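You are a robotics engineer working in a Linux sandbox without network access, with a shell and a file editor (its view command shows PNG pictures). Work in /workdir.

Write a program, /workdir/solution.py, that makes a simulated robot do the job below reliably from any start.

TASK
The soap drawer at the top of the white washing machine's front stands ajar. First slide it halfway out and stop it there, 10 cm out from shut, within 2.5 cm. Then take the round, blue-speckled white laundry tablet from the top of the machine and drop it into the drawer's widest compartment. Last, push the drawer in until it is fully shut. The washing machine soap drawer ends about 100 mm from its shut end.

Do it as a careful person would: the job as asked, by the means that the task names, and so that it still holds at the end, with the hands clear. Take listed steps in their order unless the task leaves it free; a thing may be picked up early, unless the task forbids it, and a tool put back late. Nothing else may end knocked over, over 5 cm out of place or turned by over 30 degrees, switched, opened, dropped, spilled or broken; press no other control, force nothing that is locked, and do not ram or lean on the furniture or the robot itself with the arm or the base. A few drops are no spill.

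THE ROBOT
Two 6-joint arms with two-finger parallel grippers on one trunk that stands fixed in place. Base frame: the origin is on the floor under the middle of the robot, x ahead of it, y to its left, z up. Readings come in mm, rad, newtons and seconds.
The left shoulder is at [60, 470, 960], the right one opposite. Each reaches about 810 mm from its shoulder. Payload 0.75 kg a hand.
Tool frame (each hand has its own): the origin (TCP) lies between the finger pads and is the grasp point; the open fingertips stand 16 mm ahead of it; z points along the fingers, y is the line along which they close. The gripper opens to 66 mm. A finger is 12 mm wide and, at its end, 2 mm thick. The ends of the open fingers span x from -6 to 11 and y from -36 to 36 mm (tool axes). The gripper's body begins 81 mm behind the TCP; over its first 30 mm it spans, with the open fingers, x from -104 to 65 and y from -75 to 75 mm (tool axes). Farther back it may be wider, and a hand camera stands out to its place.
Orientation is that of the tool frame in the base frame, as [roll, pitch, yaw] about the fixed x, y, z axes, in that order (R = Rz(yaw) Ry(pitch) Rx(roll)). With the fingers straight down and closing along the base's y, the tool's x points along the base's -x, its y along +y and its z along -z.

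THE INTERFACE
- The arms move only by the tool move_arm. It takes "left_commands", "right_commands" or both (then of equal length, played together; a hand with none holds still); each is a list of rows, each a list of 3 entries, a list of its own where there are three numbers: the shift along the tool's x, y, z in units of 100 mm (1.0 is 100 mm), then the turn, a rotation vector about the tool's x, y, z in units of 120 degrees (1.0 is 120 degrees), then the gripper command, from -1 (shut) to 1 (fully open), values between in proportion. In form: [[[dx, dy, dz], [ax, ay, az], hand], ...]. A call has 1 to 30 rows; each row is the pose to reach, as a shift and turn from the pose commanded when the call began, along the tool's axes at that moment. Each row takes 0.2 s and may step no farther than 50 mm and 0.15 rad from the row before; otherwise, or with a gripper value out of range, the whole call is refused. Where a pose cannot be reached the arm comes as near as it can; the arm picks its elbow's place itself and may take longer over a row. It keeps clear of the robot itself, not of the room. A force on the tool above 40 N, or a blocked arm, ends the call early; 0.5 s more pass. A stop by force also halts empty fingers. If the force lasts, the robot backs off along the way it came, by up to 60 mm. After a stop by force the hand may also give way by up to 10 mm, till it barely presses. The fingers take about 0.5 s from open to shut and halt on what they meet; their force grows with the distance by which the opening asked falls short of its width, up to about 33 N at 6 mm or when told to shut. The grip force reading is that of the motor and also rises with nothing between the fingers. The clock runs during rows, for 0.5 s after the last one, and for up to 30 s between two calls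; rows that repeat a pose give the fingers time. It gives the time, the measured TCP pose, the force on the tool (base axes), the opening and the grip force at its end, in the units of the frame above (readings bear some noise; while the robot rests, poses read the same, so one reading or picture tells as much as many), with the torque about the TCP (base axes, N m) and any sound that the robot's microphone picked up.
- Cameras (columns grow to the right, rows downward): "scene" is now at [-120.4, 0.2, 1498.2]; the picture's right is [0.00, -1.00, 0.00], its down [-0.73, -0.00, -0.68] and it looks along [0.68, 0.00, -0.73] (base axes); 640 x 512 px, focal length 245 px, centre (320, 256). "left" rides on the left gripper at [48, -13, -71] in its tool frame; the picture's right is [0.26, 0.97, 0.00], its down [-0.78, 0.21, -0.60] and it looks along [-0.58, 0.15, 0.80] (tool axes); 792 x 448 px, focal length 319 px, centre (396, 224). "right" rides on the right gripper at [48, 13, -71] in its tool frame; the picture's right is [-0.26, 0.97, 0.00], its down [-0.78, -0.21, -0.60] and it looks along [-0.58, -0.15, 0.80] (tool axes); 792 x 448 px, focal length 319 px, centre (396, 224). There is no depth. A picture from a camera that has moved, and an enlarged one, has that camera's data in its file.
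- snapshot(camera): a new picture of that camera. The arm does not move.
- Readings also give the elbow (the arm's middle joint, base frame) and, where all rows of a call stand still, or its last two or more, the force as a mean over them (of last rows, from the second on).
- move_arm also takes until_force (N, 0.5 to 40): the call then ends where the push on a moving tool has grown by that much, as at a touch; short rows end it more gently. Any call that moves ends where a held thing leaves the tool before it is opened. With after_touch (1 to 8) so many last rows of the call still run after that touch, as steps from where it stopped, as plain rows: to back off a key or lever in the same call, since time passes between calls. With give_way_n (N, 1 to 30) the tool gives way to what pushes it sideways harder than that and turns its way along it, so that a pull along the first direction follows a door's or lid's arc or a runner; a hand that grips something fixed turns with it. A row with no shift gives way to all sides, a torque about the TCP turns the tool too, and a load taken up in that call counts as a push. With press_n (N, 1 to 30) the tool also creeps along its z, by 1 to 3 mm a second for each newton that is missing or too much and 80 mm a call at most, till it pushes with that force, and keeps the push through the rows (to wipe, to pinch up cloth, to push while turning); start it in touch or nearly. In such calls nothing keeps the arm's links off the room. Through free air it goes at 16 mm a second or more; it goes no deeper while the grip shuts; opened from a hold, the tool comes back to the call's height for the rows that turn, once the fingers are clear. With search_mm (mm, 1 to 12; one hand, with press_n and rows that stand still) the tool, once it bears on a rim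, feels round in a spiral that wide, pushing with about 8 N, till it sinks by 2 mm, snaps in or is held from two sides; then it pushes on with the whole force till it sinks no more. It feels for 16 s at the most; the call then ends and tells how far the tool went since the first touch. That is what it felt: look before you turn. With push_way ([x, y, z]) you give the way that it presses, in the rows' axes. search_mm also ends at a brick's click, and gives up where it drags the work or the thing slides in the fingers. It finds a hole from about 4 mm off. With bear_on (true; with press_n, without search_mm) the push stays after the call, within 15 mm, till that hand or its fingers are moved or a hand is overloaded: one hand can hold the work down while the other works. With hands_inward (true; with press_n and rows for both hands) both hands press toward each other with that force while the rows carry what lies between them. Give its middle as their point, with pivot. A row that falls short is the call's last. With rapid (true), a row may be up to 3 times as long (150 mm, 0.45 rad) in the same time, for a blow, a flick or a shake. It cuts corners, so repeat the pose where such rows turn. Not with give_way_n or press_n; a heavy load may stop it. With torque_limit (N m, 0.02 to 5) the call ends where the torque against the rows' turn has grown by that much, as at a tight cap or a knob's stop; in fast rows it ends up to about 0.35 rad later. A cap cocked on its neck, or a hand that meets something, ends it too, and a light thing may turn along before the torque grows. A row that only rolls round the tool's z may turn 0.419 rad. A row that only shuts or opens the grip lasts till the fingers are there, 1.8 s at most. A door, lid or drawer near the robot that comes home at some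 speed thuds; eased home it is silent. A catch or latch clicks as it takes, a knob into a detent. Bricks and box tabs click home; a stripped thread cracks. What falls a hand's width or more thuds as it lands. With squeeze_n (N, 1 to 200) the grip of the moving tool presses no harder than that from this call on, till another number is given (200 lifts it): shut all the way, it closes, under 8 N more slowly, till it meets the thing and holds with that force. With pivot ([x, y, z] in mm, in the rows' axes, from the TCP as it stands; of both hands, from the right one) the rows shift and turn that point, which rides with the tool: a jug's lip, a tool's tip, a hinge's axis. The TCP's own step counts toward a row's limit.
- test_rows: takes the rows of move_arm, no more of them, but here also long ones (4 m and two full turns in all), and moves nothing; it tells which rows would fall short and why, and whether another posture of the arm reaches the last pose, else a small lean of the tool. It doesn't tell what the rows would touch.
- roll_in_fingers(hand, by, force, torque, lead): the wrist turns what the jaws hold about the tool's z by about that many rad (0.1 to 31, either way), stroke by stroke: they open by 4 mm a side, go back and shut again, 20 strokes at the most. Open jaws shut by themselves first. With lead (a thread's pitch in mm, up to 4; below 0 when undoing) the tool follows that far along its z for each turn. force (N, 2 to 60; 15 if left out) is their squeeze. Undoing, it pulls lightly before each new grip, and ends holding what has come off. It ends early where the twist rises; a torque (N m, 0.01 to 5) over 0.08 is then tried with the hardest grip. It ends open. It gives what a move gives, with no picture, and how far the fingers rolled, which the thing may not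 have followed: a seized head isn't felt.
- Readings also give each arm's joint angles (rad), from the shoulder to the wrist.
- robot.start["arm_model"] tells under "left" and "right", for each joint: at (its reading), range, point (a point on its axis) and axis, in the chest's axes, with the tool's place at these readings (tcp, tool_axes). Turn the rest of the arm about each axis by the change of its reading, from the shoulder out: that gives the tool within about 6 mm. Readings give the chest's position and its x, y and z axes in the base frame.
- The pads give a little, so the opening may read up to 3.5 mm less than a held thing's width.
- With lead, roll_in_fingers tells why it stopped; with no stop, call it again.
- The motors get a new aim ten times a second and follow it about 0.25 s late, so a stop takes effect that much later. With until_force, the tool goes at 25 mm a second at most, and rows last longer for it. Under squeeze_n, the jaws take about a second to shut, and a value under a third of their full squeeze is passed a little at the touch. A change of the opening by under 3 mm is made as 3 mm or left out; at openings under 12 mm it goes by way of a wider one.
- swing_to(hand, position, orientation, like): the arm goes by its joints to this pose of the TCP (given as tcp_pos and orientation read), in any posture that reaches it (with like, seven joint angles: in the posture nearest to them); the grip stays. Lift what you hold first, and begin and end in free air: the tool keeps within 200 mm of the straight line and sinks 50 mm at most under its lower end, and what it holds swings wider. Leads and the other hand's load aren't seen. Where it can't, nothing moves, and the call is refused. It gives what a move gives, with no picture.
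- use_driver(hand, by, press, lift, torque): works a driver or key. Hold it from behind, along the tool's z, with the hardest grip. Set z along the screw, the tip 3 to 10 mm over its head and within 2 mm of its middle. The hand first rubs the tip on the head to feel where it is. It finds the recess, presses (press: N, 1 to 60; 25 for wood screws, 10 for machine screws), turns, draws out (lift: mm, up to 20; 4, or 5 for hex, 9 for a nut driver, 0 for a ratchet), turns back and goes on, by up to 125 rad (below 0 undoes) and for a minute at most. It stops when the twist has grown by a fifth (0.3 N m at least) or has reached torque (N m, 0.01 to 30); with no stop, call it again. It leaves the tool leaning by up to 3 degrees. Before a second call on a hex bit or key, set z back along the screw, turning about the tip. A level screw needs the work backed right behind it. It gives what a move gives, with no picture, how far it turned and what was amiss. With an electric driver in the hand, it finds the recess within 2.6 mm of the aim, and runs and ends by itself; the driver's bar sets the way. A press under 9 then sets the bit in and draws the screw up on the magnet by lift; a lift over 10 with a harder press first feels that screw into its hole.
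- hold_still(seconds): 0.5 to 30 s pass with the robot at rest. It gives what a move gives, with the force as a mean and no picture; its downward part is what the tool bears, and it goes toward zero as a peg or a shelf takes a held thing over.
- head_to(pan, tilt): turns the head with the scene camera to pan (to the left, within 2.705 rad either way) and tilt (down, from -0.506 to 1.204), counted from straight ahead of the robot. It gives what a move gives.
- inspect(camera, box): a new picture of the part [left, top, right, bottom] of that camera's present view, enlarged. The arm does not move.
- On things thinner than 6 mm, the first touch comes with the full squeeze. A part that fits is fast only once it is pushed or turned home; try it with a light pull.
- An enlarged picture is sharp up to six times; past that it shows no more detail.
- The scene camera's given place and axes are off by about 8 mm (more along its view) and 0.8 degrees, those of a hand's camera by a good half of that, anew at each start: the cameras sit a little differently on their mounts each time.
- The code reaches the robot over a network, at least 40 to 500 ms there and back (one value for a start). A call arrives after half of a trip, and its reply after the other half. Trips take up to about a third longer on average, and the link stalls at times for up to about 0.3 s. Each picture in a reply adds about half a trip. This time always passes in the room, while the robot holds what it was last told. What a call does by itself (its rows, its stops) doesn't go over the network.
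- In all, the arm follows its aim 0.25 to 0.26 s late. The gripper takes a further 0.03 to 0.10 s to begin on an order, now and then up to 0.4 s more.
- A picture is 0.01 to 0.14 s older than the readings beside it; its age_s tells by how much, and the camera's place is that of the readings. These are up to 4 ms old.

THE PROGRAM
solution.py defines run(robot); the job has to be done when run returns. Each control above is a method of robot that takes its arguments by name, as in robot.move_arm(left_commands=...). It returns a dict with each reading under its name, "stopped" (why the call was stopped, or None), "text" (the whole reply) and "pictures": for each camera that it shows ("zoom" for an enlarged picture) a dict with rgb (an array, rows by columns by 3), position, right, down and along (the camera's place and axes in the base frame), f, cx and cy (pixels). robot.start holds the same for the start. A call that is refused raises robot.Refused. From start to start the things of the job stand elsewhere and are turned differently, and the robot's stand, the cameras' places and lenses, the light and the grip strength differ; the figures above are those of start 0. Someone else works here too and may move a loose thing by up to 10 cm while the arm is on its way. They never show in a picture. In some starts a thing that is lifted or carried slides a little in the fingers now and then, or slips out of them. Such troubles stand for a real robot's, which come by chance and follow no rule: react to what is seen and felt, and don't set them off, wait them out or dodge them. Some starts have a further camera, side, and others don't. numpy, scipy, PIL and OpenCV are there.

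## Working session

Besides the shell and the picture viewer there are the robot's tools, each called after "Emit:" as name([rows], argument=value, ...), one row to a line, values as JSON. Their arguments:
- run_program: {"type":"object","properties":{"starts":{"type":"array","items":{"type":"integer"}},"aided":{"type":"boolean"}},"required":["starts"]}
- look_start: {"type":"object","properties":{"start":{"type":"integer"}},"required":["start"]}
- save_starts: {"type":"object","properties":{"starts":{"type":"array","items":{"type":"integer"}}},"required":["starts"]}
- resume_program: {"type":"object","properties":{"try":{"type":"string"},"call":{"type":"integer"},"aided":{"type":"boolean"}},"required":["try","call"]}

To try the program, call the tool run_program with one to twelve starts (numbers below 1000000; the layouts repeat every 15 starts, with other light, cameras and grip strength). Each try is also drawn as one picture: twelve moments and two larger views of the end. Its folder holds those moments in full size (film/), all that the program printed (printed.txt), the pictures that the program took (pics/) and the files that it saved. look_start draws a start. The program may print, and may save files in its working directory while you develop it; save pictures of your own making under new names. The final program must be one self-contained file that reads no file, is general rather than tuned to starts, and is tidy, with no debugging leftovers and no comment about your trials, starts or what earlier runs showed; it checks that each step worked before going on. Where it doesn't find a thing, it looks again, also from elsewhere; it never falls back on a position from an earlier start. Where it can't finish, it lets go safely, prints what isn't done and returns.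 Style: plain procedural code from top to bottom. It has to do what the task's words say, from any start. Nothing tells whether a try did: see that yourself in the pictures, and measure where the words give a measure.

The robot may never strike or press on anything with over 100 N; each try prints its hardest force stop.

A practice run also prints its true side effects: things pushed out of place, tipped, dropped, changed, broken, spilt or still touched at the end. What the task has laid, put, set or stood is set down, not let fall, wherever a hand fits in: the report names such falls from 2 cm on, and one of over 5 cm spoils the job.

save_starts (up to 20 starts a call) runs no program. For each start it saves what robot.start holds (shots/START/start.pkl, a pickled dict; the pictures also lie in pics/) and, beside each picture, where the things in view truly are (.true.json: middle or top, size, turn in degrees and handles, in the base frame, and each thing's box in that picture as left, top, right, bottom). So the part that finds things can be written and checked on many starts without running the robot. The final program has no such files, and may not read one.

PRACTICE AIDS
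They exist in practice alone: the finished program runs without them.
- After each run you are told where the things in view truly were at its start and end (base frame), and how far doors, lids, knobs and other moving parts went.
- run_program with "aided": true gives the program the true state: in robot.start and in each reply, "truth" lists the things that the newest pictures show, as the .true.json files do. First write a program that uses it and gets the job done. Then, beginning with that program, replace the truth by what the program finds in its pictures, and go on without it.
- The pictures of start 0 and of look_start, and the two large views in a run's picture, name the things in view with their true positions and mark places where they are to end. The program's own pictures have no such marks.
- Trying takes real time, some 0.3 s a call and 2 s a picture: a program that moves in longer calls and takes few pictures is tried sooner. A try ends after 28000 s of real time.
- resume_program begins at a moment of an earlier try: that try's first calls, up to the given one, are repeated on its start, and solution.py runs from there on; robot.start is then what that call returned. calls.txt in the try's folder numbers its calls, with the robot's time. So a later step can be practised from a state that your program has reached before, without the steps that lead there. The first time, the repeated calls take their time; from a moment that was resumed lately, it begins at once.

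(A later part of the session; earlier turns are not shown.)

View /workdir/pics/m1.png

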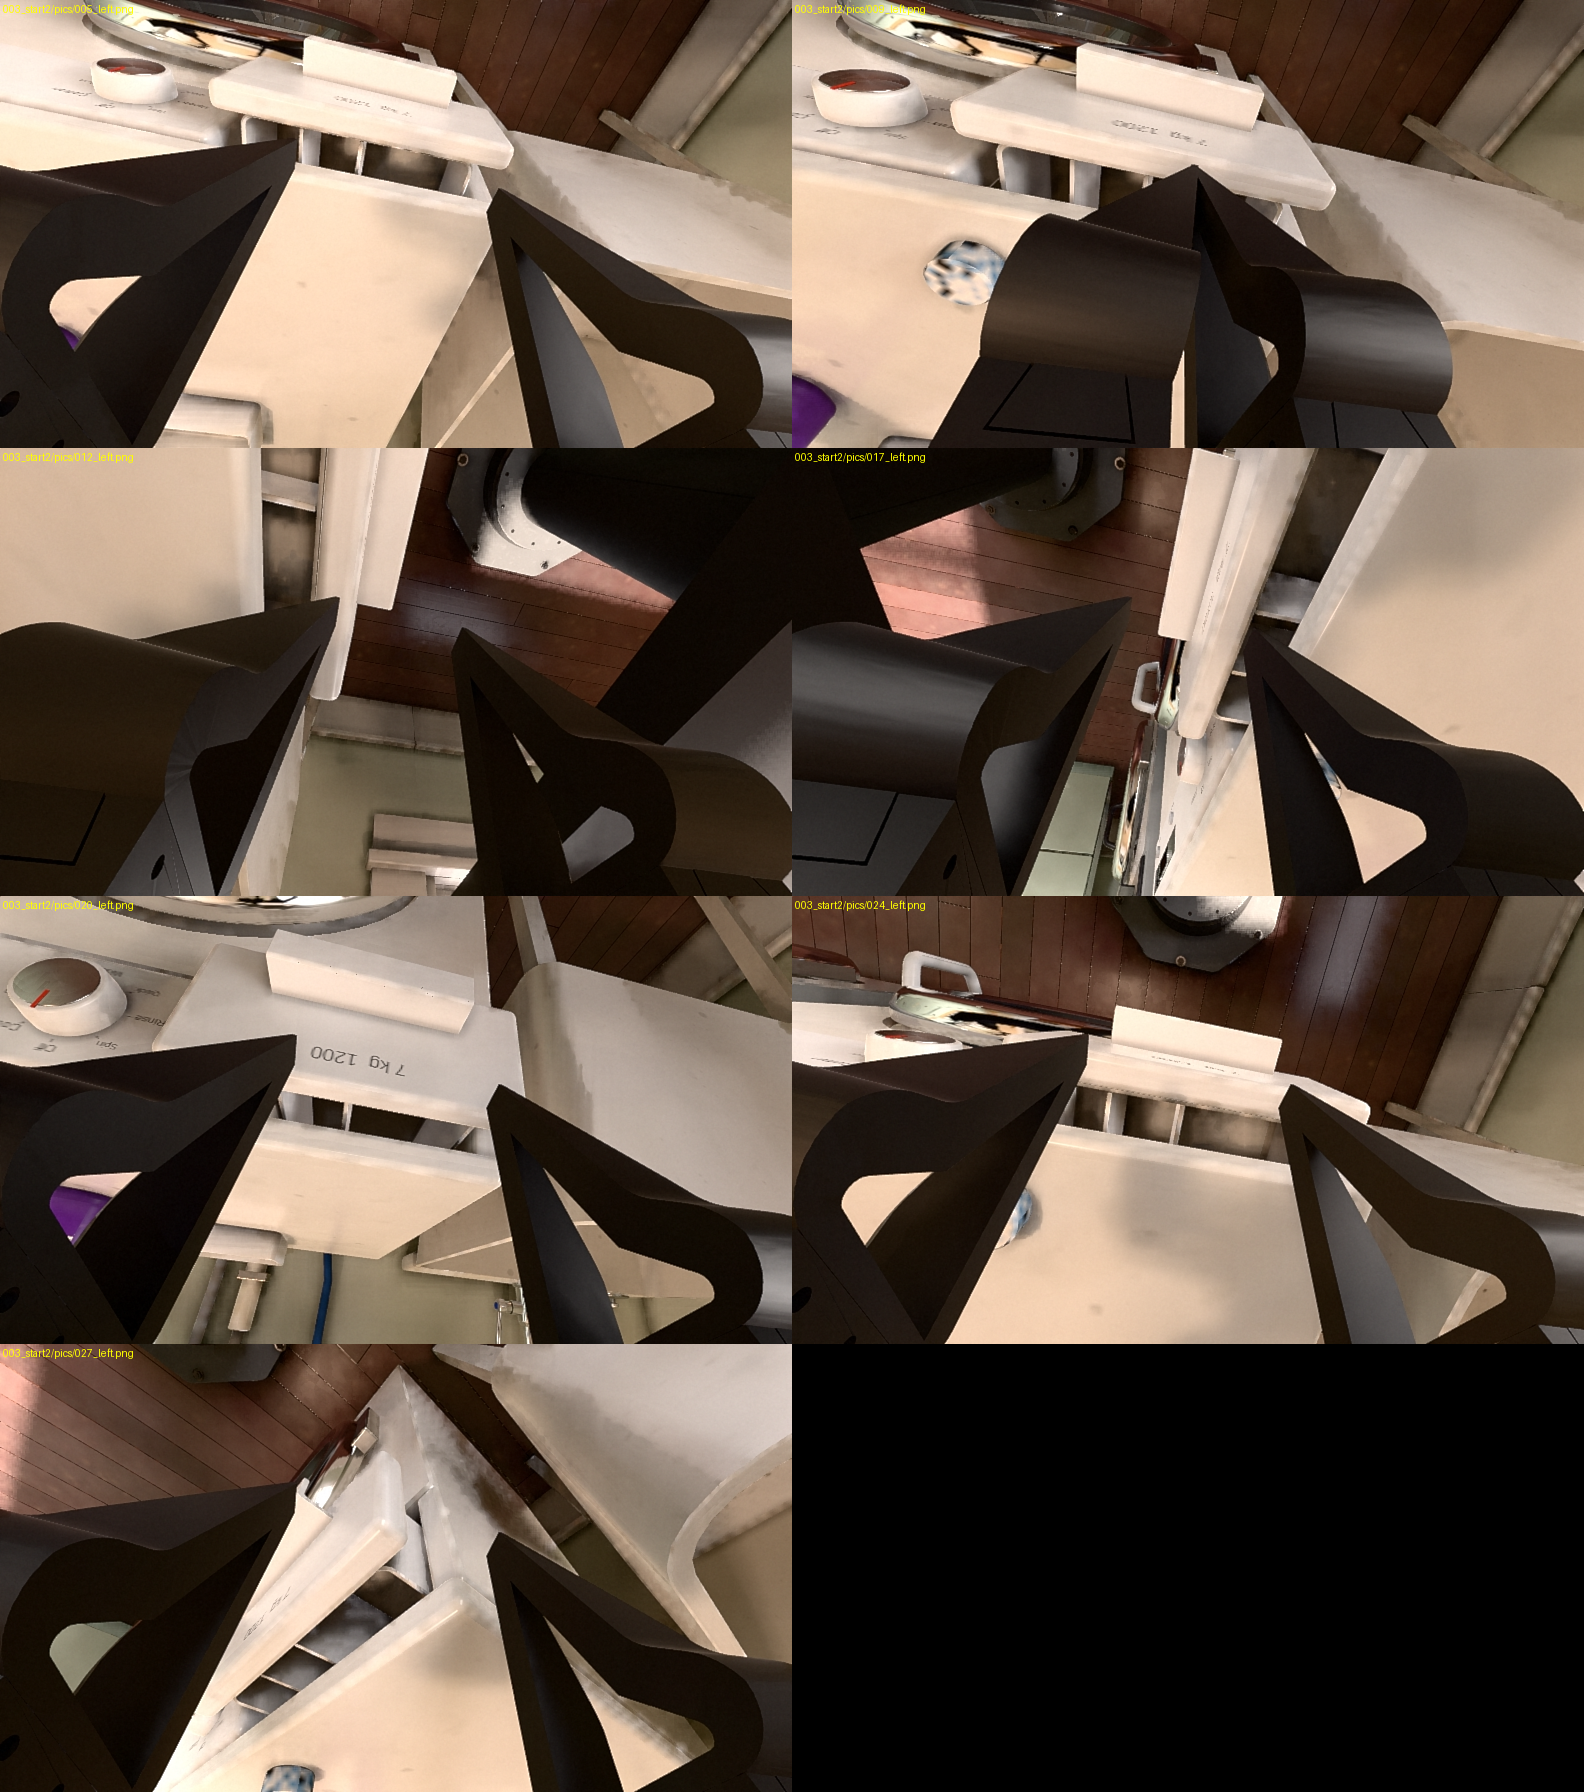

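View /workdir/pics/m2.png

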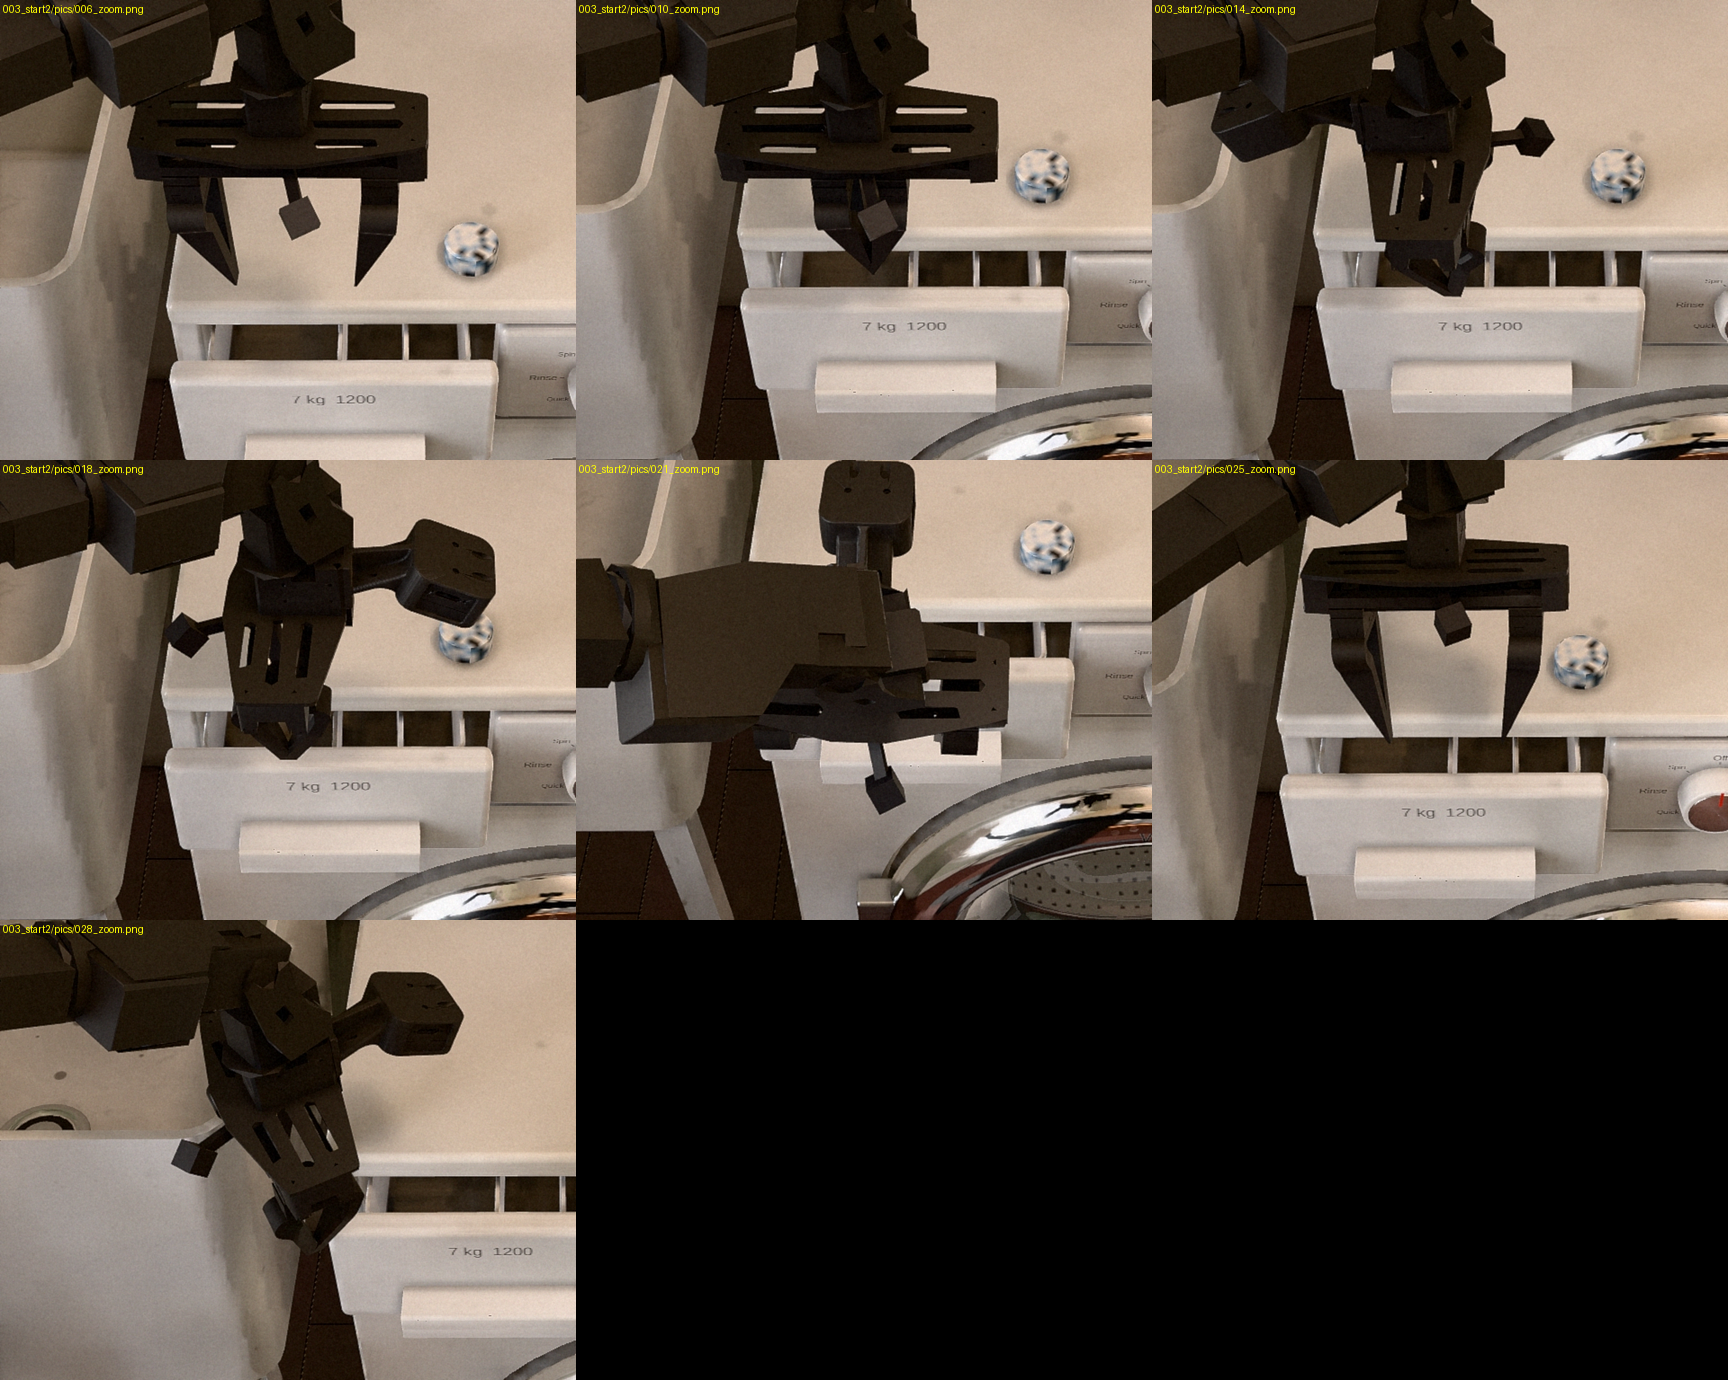

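```bash
cd /workdir; cat > dev/util.py <<'EOF'
import numpy as np, json, cv2
from PIL import Image
from scipy.spatial.transform import Rotation as Rot
def load(path):
    c=json.load(open(path.replace('.png','.json')))
    c={k:(np.array(v,float) if isinstance(v,list) else v) for k,v in c.items()}
    c['rgb']=np.array(Image.open(path).convert('RGB'))
    return c
def proj(c,P):
    d=np.asarray(P,float)-c['position']; z=d@c['along']
    return np.stack([c['cx']+c['f']*(d@c['right'])/z, c['cy']+c['f']*(d@c['down'])/z],-1)
def ray(c,u,v): return c['along']+c['right']*(u-c['cx'])/c['f']+c['down']*(v-c['cy'])/c['f']
def onplane(c,u,v,ax,val):
    d=ray(c,u,v); return c['position']+d*(val-c['position'][ax])/d[ax]
def crop(path,box,k,out,grid=20):
    im=cv2.imread(path)[box[1]:box[3],box[0]:box[2]]
    im=cv2.resize(im,None,fx=k,fy=k,interpolation=cv2.INTER_CUBIC)
    for x in range((box[0]//grid+1)*grid,box[2],grid):
        X=int((x-box[0])*k); cv2.line(im,(X,0),(X,8),(0,255,0),1); cv2.putText(im,str(x),(X-10,20),0,.35,(0,255,0),1)
        for y in range((box[1]//grid+1)*grid,box[3],grid):
            cv2.circle(im,(X,int((y-box[1])*k)),1,(0,160,0),-1)
    for y in range((box[1]//grid+1)*grid,box[3],grid):
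        Y=int((y-box[1])*k); cv2.putText(im,str(y),(0,Y+4),0,.35,(0,255,0),1)
    cv2.imwrite(out,im)
EOF
python3 -c "
import sys; sys.path.insert(0,'dev')
from util import *
crop('shots/2/pics/000_side.png',(140,320,440,540),4,'pics/c1.png')
crop('runs/003_start2/pics/027_left.png',(180,50,520,448),3,'pics/c2.png')
c=load('runs/002_start2/pics/004_zoom.png')
for n,(u,v) in dict(fl=(80,385),fr=(637,385),bl=(122,118),br=(513,118),tab=(267,349)).items(): print(n,onplane(c,u,v,2,850 if n!='tab' else 868).round(1))
for n,(u,v) in dict(dial=(352,446),pow=(485,441),st=(577,441)).items(): print(n,onplane(c,u,v,0,416 if n=='dial' else 432).round(1))
print(open('shots/2/pics/000_side.json').read())
"
```

```text
fl [444.5 154.1 850. ]
fr [ 444.4 -442.2  850. ]
bl [988.7 157.2 850. ]
br [ 988.6 -446.1  850. ]
tab [480.5 -46.8 868. ]
dial [ 416.  -142.   779.7]
pow [ 432.  -295.9  767.5]
st [ 432.  -400.2  767.5]
{"position": [-238.8, 526.8, 1125.7], "right": [-0.7022, -0.7119, 0.0], "down": [-0.148, 0.146, -0.9782], "along": [0.6964, -0.6869, -0.2079], "f": 780.3, "cx": 380.0, "cy": 284.0, "age_s": 0.08}
```

View /workdir/pics/c1.png

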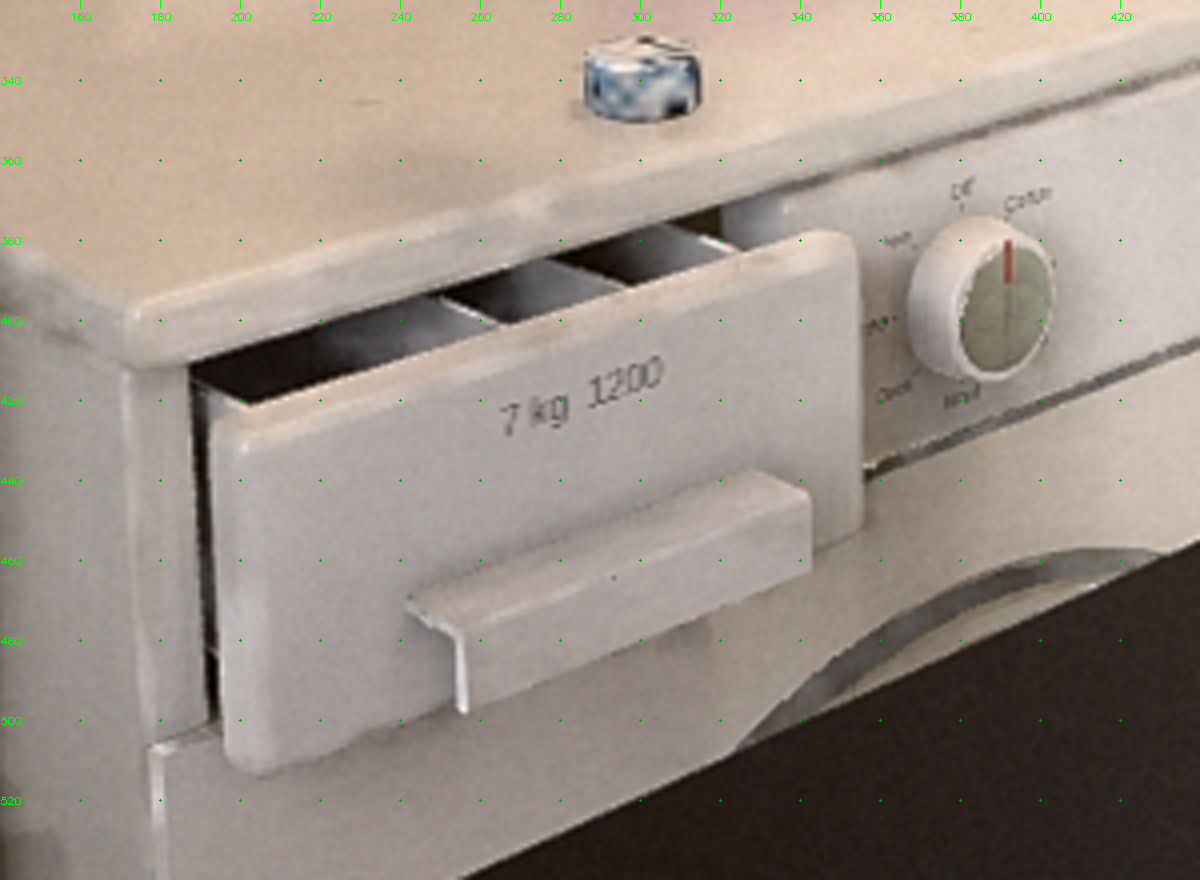

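View /workdir/pics/c2.png

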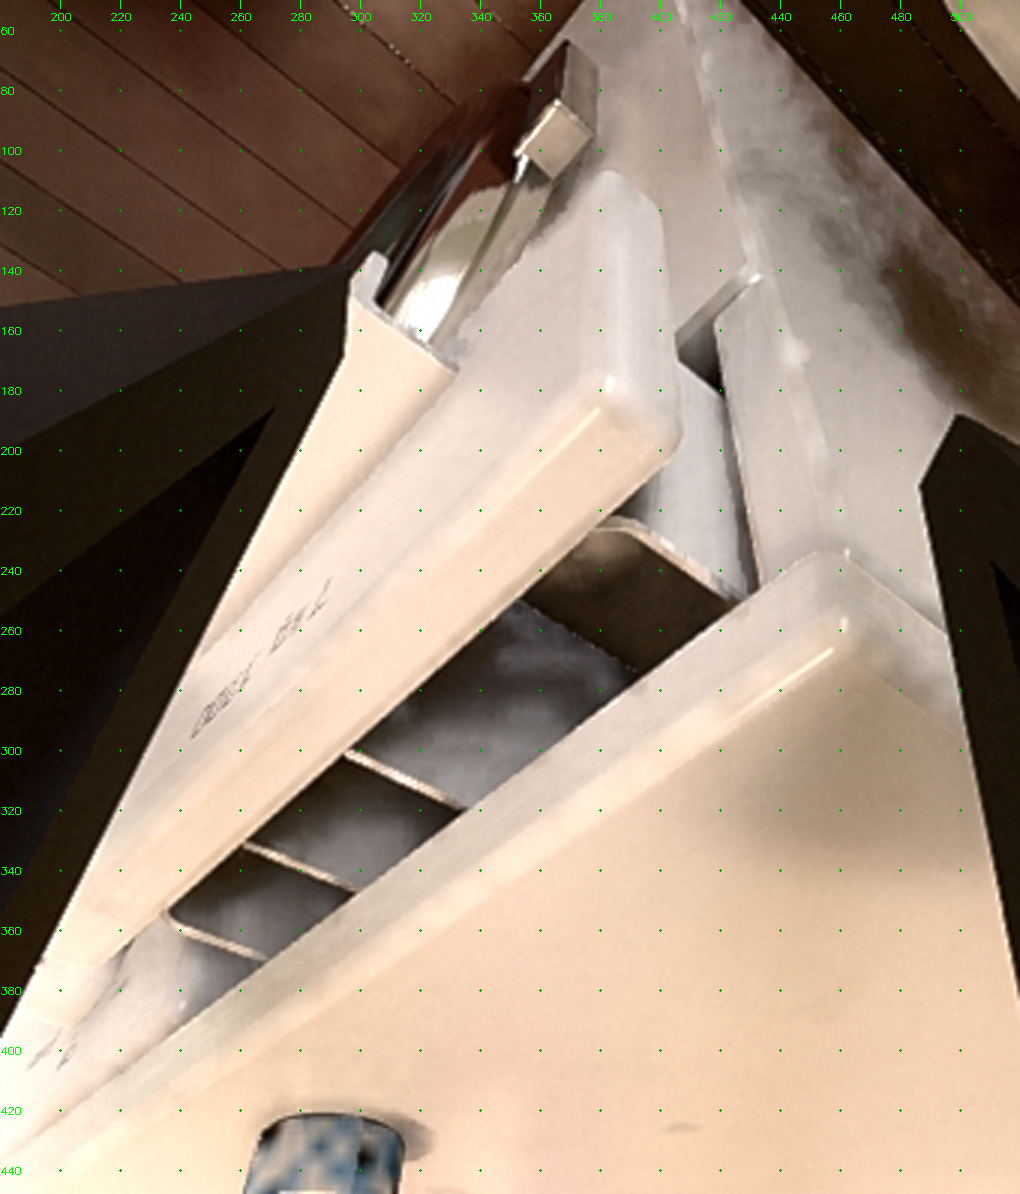

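```bash
cd /workdir; cat > dev/tri.py <<'EOF'
import sys; sys.path.insert(0,'dev')
from util import *
from scipy.optimize import least_squares
z4=load('runs/002_start2/pics/004_zoom.png'); z5=load('runs/002_start2/pics/005_zoom.png'); sd=load('shots/2/pics/000_side.png')
def adj(c,x):
    R=Rot.from_rotvec(x[3:6]).as_matrix(); c=dict(c); c['position']=c['position']+x[:3]
    for k in('right','down','along'): c[k]=R@c[k]
    return c
pts=dict(H1=((194,459),(255,478)),H2=((417,461),(342,443)),H5=((197,483),(256,498)),H6=((416,485),(342.5,462)),H4=((416,423),(329,437)),H3=((197,422),(244,469)),
 tab=((472,186),(300.5,333)),PTL=((107,348),(201,431)),PTR=((503,347),(354,383)),PBR=((497,453),(355,452)),TFL=((102,268),(174,398)),txt=((304,379),(285,418)))
names=list(pts)
known4=[((480,-51,868),(267,349)),((432,-300,760),(485,441)),((432,-405,760),(577,441))]
knownS=[((432,-300,760),(1216-760,378)),((432,-405,760),(1262-760,361))]
def res(x):
    a4,a5,s=adj(z4,x[:6]),adj(z5,x[:6]),adj(sd,x[6:12]); P=x[12:].reshape(-1,3); r=[]
    for n,p in zip(names,P): r+=list(proj(a5,p)-pts[n][0])+list(proj(s,p)-pts[n][1])
    for p,uv in known4: r+=list(proj(a4,p)-uv)
    for p,uv in knownS: r+=list(proj(s,p)-uv)
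    r+=list(P[names.index('tab')]-[480,-51,868])
    h=(P[0]+P[1]+P[2]+P[3])/4; r+=[(h[1]-40)]
    r+=[P[0,0]-P[1,0],P[0,2]-P[1,2],P[0,0]-P[2,0],P[0,2]-P[5,2],P[0,1]-P[5,1]]
    r+=list(x[:3]/6)+list(x[3:6]/0.01)+list(x[6:9]/6)+list(x[9:12]/0.01)
    return np.array(r)
x0=np.r_[np.zeros(12),np.tile([400,40,780.],len(names))]
o=least_squares(res,x0); print(o.x[:12].round(3),np.abs(o.fun).max())
for n,p in zip(names,o.x[12:].reshape(-1,3)): print(n,p.round(1))
a5=adj(z5,o.x[:6]); a4=adj(z4,o.x[:6])
for n,(u,v) in dict(fl=(80,385),fr=(637,385),bl=(122,118),br=(513,118)).items(): print(n,onplane(a4,u,v,2,850).round(1))
for u in (152,311,392,468): print(onplane(a5,u,310,2,810).round(1))
EOF
python3 dev/tri.py
```

```text
[-9.800e-02 -3.377e+00 -1.846e+00  5.000e-03 -0.000e+00 -6.000e-03
 -8.560e-01  7.341e+00  6.942e+00  7.000e-03  4.000e-03 -1.100e-02] 2.415074783780426
H1 [372.1  99.9 767.2]
H2 [371.1 -20.5 766.5]
H5 [372.2 100.3 744.1]
H6 [370.3 -20.1 743.7]
H4 [394.7 -20.5 767.1]
H3 [395.5  99.6 768. ]
tab [479.3 -51.5 867.6]
PTL [404.5 143.  822.7]
PTR [405.  -66.7 820.1]
PBR [399.  -66.8 731.5]
TFL [440.4 147.2 847. ]
txt [396.1  39.7 806.7]
fl [444.6 150.3 850. ]
fr [ 438.4 -443.1  850. ]
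bl [988.2 150.3 850. ]
br [ 979.4 -450.2  850. ]
[441.1 124.4 810. ]
[440.2  36.8 810. ]
[439.8  -7.8 810. ]
[439.4 -49.6 810. ]
```

```bash
cd /workdir; cat > dev/model.py <<'EOF'
import sys; sys.path.insert(0,'/workdir/dev')
from util import *
from scipy.ndimage import map_coordinates
from scipy.optimize import least_squares
# layout-2 base coordinates
G0=dict(tx=437.,tyl=150.,tyr=-450.,tz0=830.,tb=988.,tr=4.,
        pf=436.,pb=452.,pyl=146.,pyr=-68.,pz1=826.,pz0=724.,pr=4.,
        hx=410.,hyl=100.,hyr=-20.,hz1=767.,hz0=744.,
        wz=810.,w0=123.,w1=37.,w2=-7.,w3=-49.,
        dyl=-282.,dyr=-437.,dz1=812.,dz0=786.,dx=435.5)
def edges(g,s):
    """(name,a,b,radius,outward1,outward2,kind)"""
    X,Y,Z=np.eye(3); E=[]
    def add(n,a,b,r,n1,n2,kind='sil'): E.append((n,np.array(a,float),np.array(b,float),r,n1,n2,kind))
    r=g['tr']; t=850
    add('top_low',(g['tx']+r,-50,g['tz0']+r),(g['tx']+r,120,g['tz0']+r),r,-X,-Z)
    add('top_left',(g['tx']+20,g['tyl']-r,t-r),(g['tb']-20,g['tyl']-r,t-r),r,Y,Z)
    add('top_left_low',(g['tx']+20,g['tyl']-r,g['tz0']+r),(g['tb']-20,g['tyl']-r,g['tz0']+r),r,Y,-Z)
    add('top_right',(g['tx']+20,g['tyr']+r,t-r),(g['tb']-20,g['tyr']+r,t-r),r,-Y,Z)
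    add('top_back',(g['tb']-r,g['tyl']-15,t-r),(g['tb']-r,g['tyr']+15,t-r),r,X,Z)
    add('top_front',(g['tx']+r,g['tyl']-15,t-r),(g['tx']+r,g['tyr']+15,t-r),r,-X,Z)
    r=g['pr']; f,b=g['pf']-s+r,g['pb']-s-r; l,rr=g['pyl']-r,g['pyr']+r; z1,z0=g['pz1']-r,g['pz0']+r
    add('p_topback',(b,l-5,z1),(b,rr+5,z1),r,X,Z)
    add('p_topfront',(f,l-5,z1),(f,rr+5,z1),r,-X,Z)
    add('p_botfront',(f,l-5,z0),(f,rr+5,z0),r,-X,-Z)
    add('p_leftfront',(f,l,z1-3),(f,l,z0+3),r,-X,Y)
    add('p_leftback',(b,l,z1-3),(b,l,z0+3),r,X,Y)
    add('p_rightfront',(f,rr,z1-3),(f,rr,z0+3),r,-X,-Y)
    add('p_rightback',(b,rr,z1-3),(b,rr,z0+3),r,X,-Y)
    add('p_topleft',(f,l,z1),(b,l,z1),r,Y,Z); add('p_topright',(f,rr,z1),(b,rr,z1),r,-Y,Z)
    hx=g['hx']-s; hb=g['pf']-s
    add('h_topfront',(hx,g['hyl']-3,g['hz1']),(hx,g['hyr']+3,g['hz1']),0,-X,Z)
    add('h_bot',(hx,g['hyl']-3,g['hz0']),(hx,g['hyr']+3,g['hz0']),0,-X,-Z)
    add('h_root',(hb,g['hyl']-3,g['hz1']),(hb,g['hyr']+3,g['hz1']),0,-X,Z,'crease')
    add('h_left',(hx+2,g['hyl'],g['hz1']),(hb-2,g['hyl'],g['hz1']),0,Y,Z)
    add('h_right',(hx+2,g['hyr'],g['hz1']),(hb-2,g['hyr'],g['hz1']),0,-Y,Z)
    add('h_lipl',(hx,g['hyl'],g['hz1']-2),(hx,g['hyl'],g['hz0']+2),0,Y,-X)
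    add('h_lipr',(hx,g['hyr'],g['hz1']-2),(hx,g['hyr'],g['hz0']+2),0,-Y,-X)
    for k in range(4):
        add('w%d'%k,(g['pb']-s+(12 if k in(0,3) else 3),g['w%d'%k],g['wz']),(g['tx']+40,g['w%d'%k],g['wz']),0,Z,Z,'ridge')
    d=g['dx']
    add('d_top',(d,g['dyl']-3,g['dz1']),(d,g['dyr']+3,g['dz1']),0,-X,-X,'crease'); add('d_bot',(d,g['dyl']-3,g['dz0']),(d,g['dyr']+3,g['dz0']),0,-X,-X,'crease')
    add('d_l',(d,g['dyl'],g['dz1']-2),(d,g['dyl'],g['dz0']+2),0,-X,-X,'crease'); add('d_r',(d,g['dyr'],g['dz1']-2),(d,g['dyr'],g['dz0']+2),0,-X,-X,'crease')
    return E
def boxes(g,s):
    return [((g['tx'],g['tyr'],g['tz0']),(g['tb'],g['tyl'],850)),((g['pf']-s,g['pyr'],g['pz0']),(g['pb']-s,g['pyl'],g['pz1'])),
            ((g['hx']-s,g['hyr'],g['hz1']-3),(g['pf']-s,g['hyl'],g['hz1']))]
def hidden(o,P,B,shrink=1.6):
    h=np.zeros(len(P),bool); d=P-o
    for lo,hi in B:
        lo=np.array(lo)+shrink; hi=np.array(hi)-shrink
        if (hi<=lo).any(): continue
        with np.errstate(all='ignore'):
            t1,t2=(lo-o)/d,(hi-o)/d
        tn=np.minimum(t1,t2).max(1); tf=np.maximum(t1,t2).min(1)
        h|=(tn<tf)&(tn<1)&(tf>0)
    return h
def line_at(e,o):
    n,a,b,r,n1,n2,kind=e
    if kind=='sil':
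        v=(a+b)/2-o; f1,f2=v@n1<0,v@n2<0
        if f1==f2: return None
        m=np.cross(b-a,v); m/=np.linalg.norm(m)
        if m@(n1+n2)<0: m=-m
        return a+m*r,b+m*r
    v=(a+b)/2-o
    if v@n1>0 or v@n2>0: return None
    return a,b
def adj(c,x):
    R=Rot.from_rotvec(x[3:6]).as_matrix(); c=dict(c); c['position']=c['position']+x[:3]
    for k in('right','down','along'): c[k]=R@c[k]
    return c
def overlay(c,g,s,k=2):
    im=cv2.resize(c['rgb'][...,::-1],None,fx=k,fy=k,interpolation=cv2.INTER_CUBIC)
    for e in edges(g,s):
        L=line_at(e,c['position'])
        if L is None: continue
        P=np.linspace(L[0],L[1],max(3,int(np.linalg.norm(L[1]-L[0])/3)))
        P=P[~hidden(c['position'],P,boxes(g,s))&((P-c['position'])@c['along']>20)]
        for u,v in proj(c,P): cv2.circle(im,(int(u*k),int(v*k)),1,(0,255,0) if e[6]!='ridge' else (0,0,255),-1)
    return im
EOF
python3 -c "
import sys,glob; sys.path.insert(0,'dev')
from model import *
fs=sorted(glob.glob('runs/003_start2/pics/0*_left.png'))[1:]
ims=[overlay(load(f),G0,40,1) for f in fs]
z=overlay(adj(load('runs/002_start2/pics/004_zoom.png'),np.array([-.1,-3.4,-1.8,.005,0,-.006])),G0,40,1)
zz=np.zeros_like(ims[0]); zz[:,:640]=z[64:]; ims.append(zz)
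cv2.imwrite('pics/m1.png',np.vstack([np.hstack(ims[i:i+2]) for i in range(0,8,2)]))
"
```

```text
(no output)
```

View /workdir/pics/m1.png

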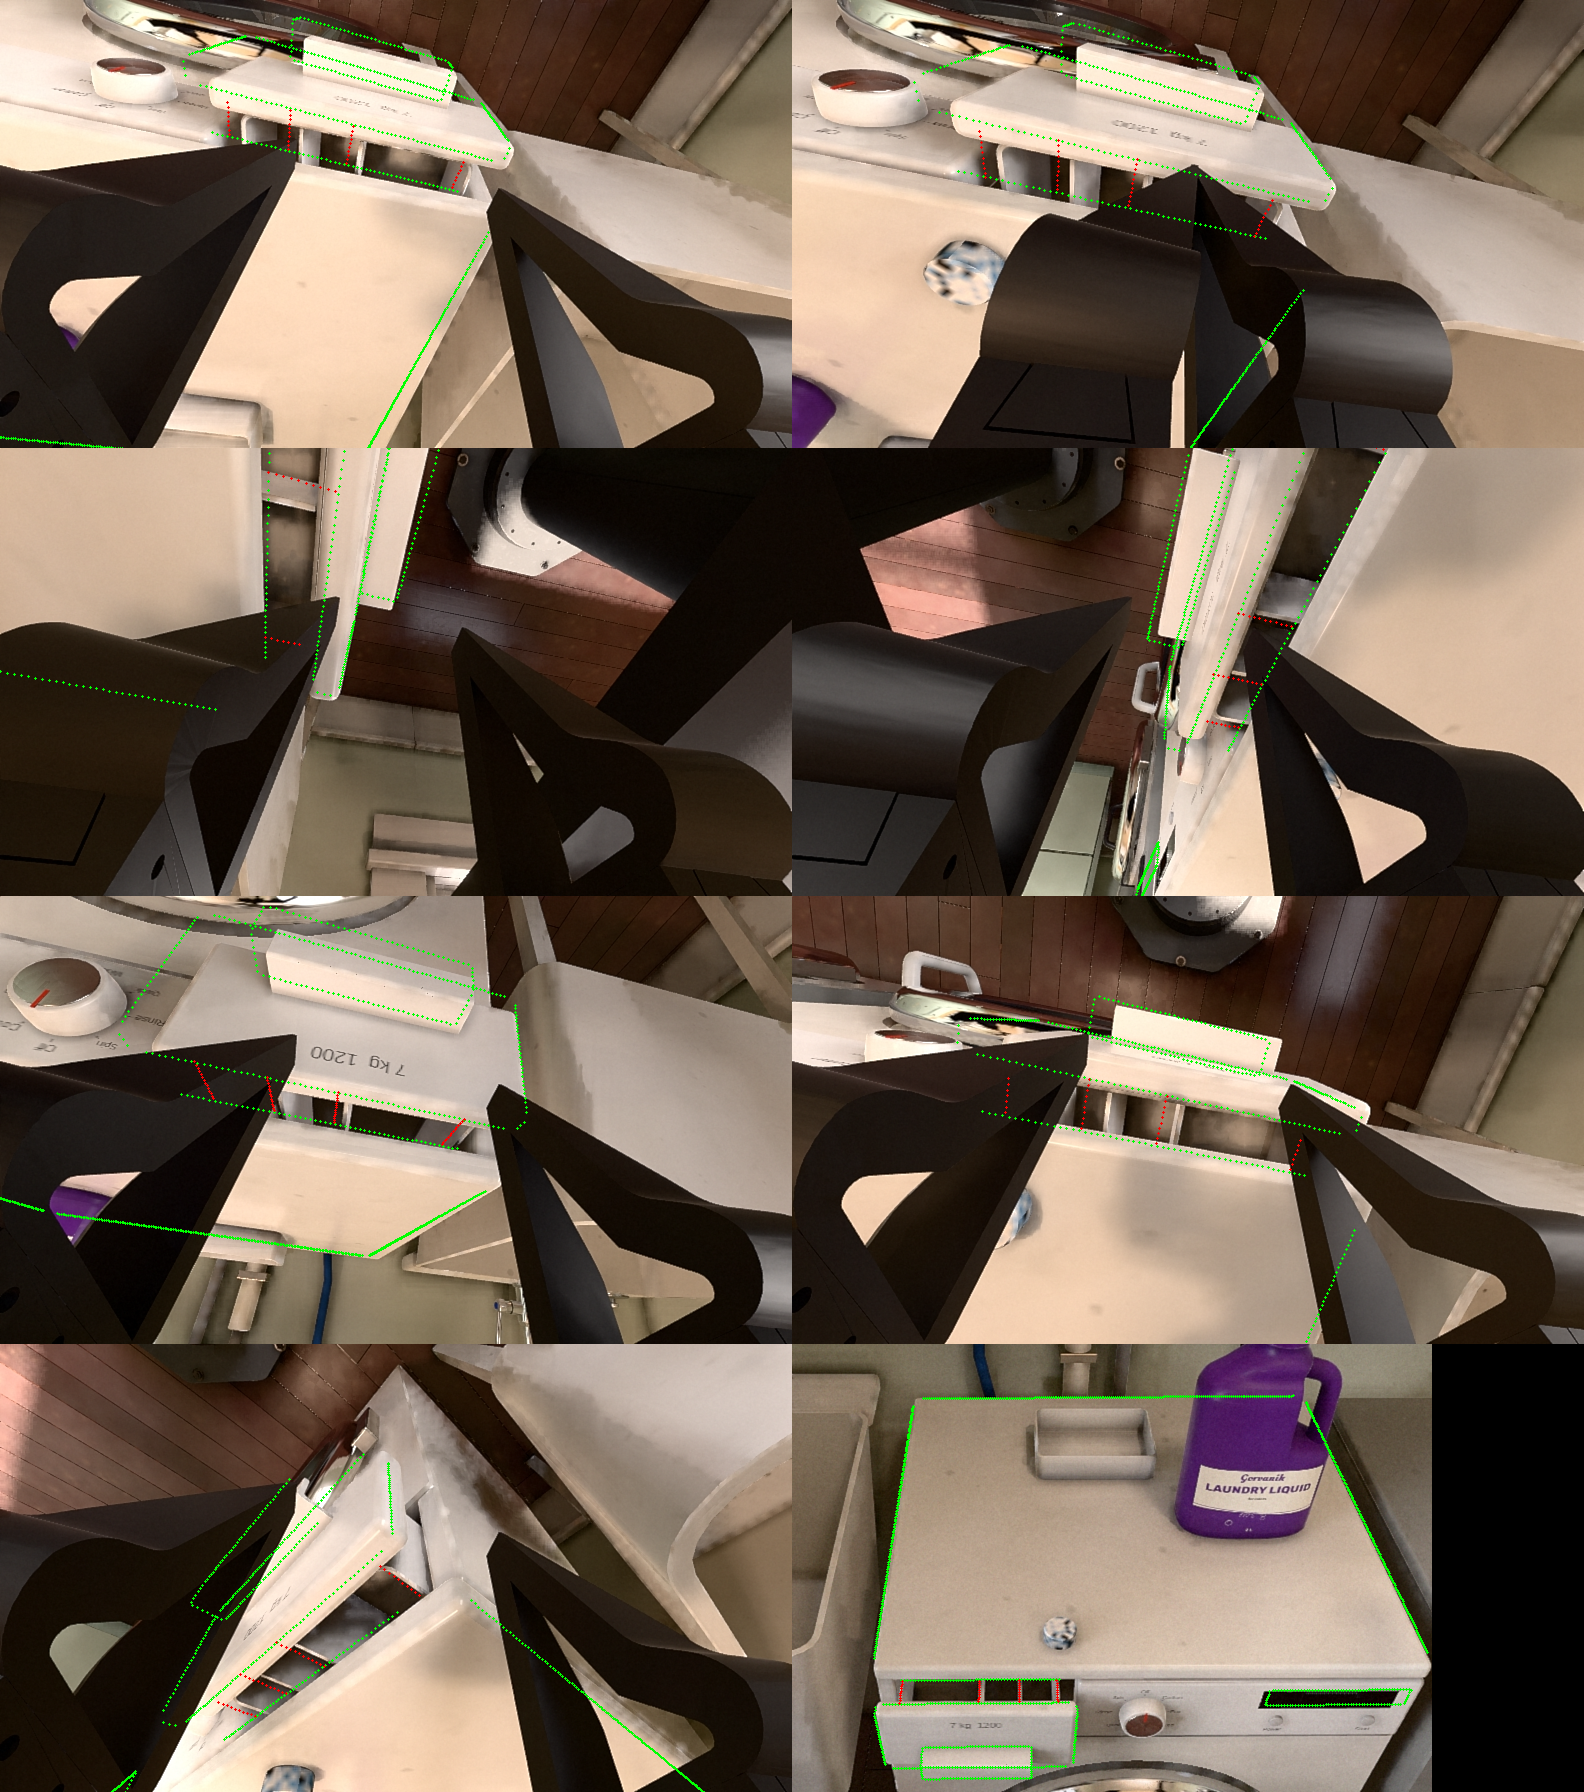

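```bash
cd /workdir; python3 -c "
import sys; sys.path.insert(0,'dev')
from util import *
for n,f in (('a','005'),('b','009'),('c','012')):
    im=cv2.imread(f'runs/003_start2/pics/{f}_left.png'); im=(255*(im/255.)**0.55).astype(np.uint8); cv2.imwrite(f'/tmp/{n}.png',im)
crop('/tmp/a.png',(0,120,792,448),2,'/tmp/a2.png');crop('/tmp/b.png',(0,120,792,448),2,'/tmp/b2.png')
cv2.imwrite('pics/c1.png',np.vstack([cv2.imread('/tmp/a2.png'),cv2.imread('/tmp/b2.png')]))
"

```

```text
(no output)
```

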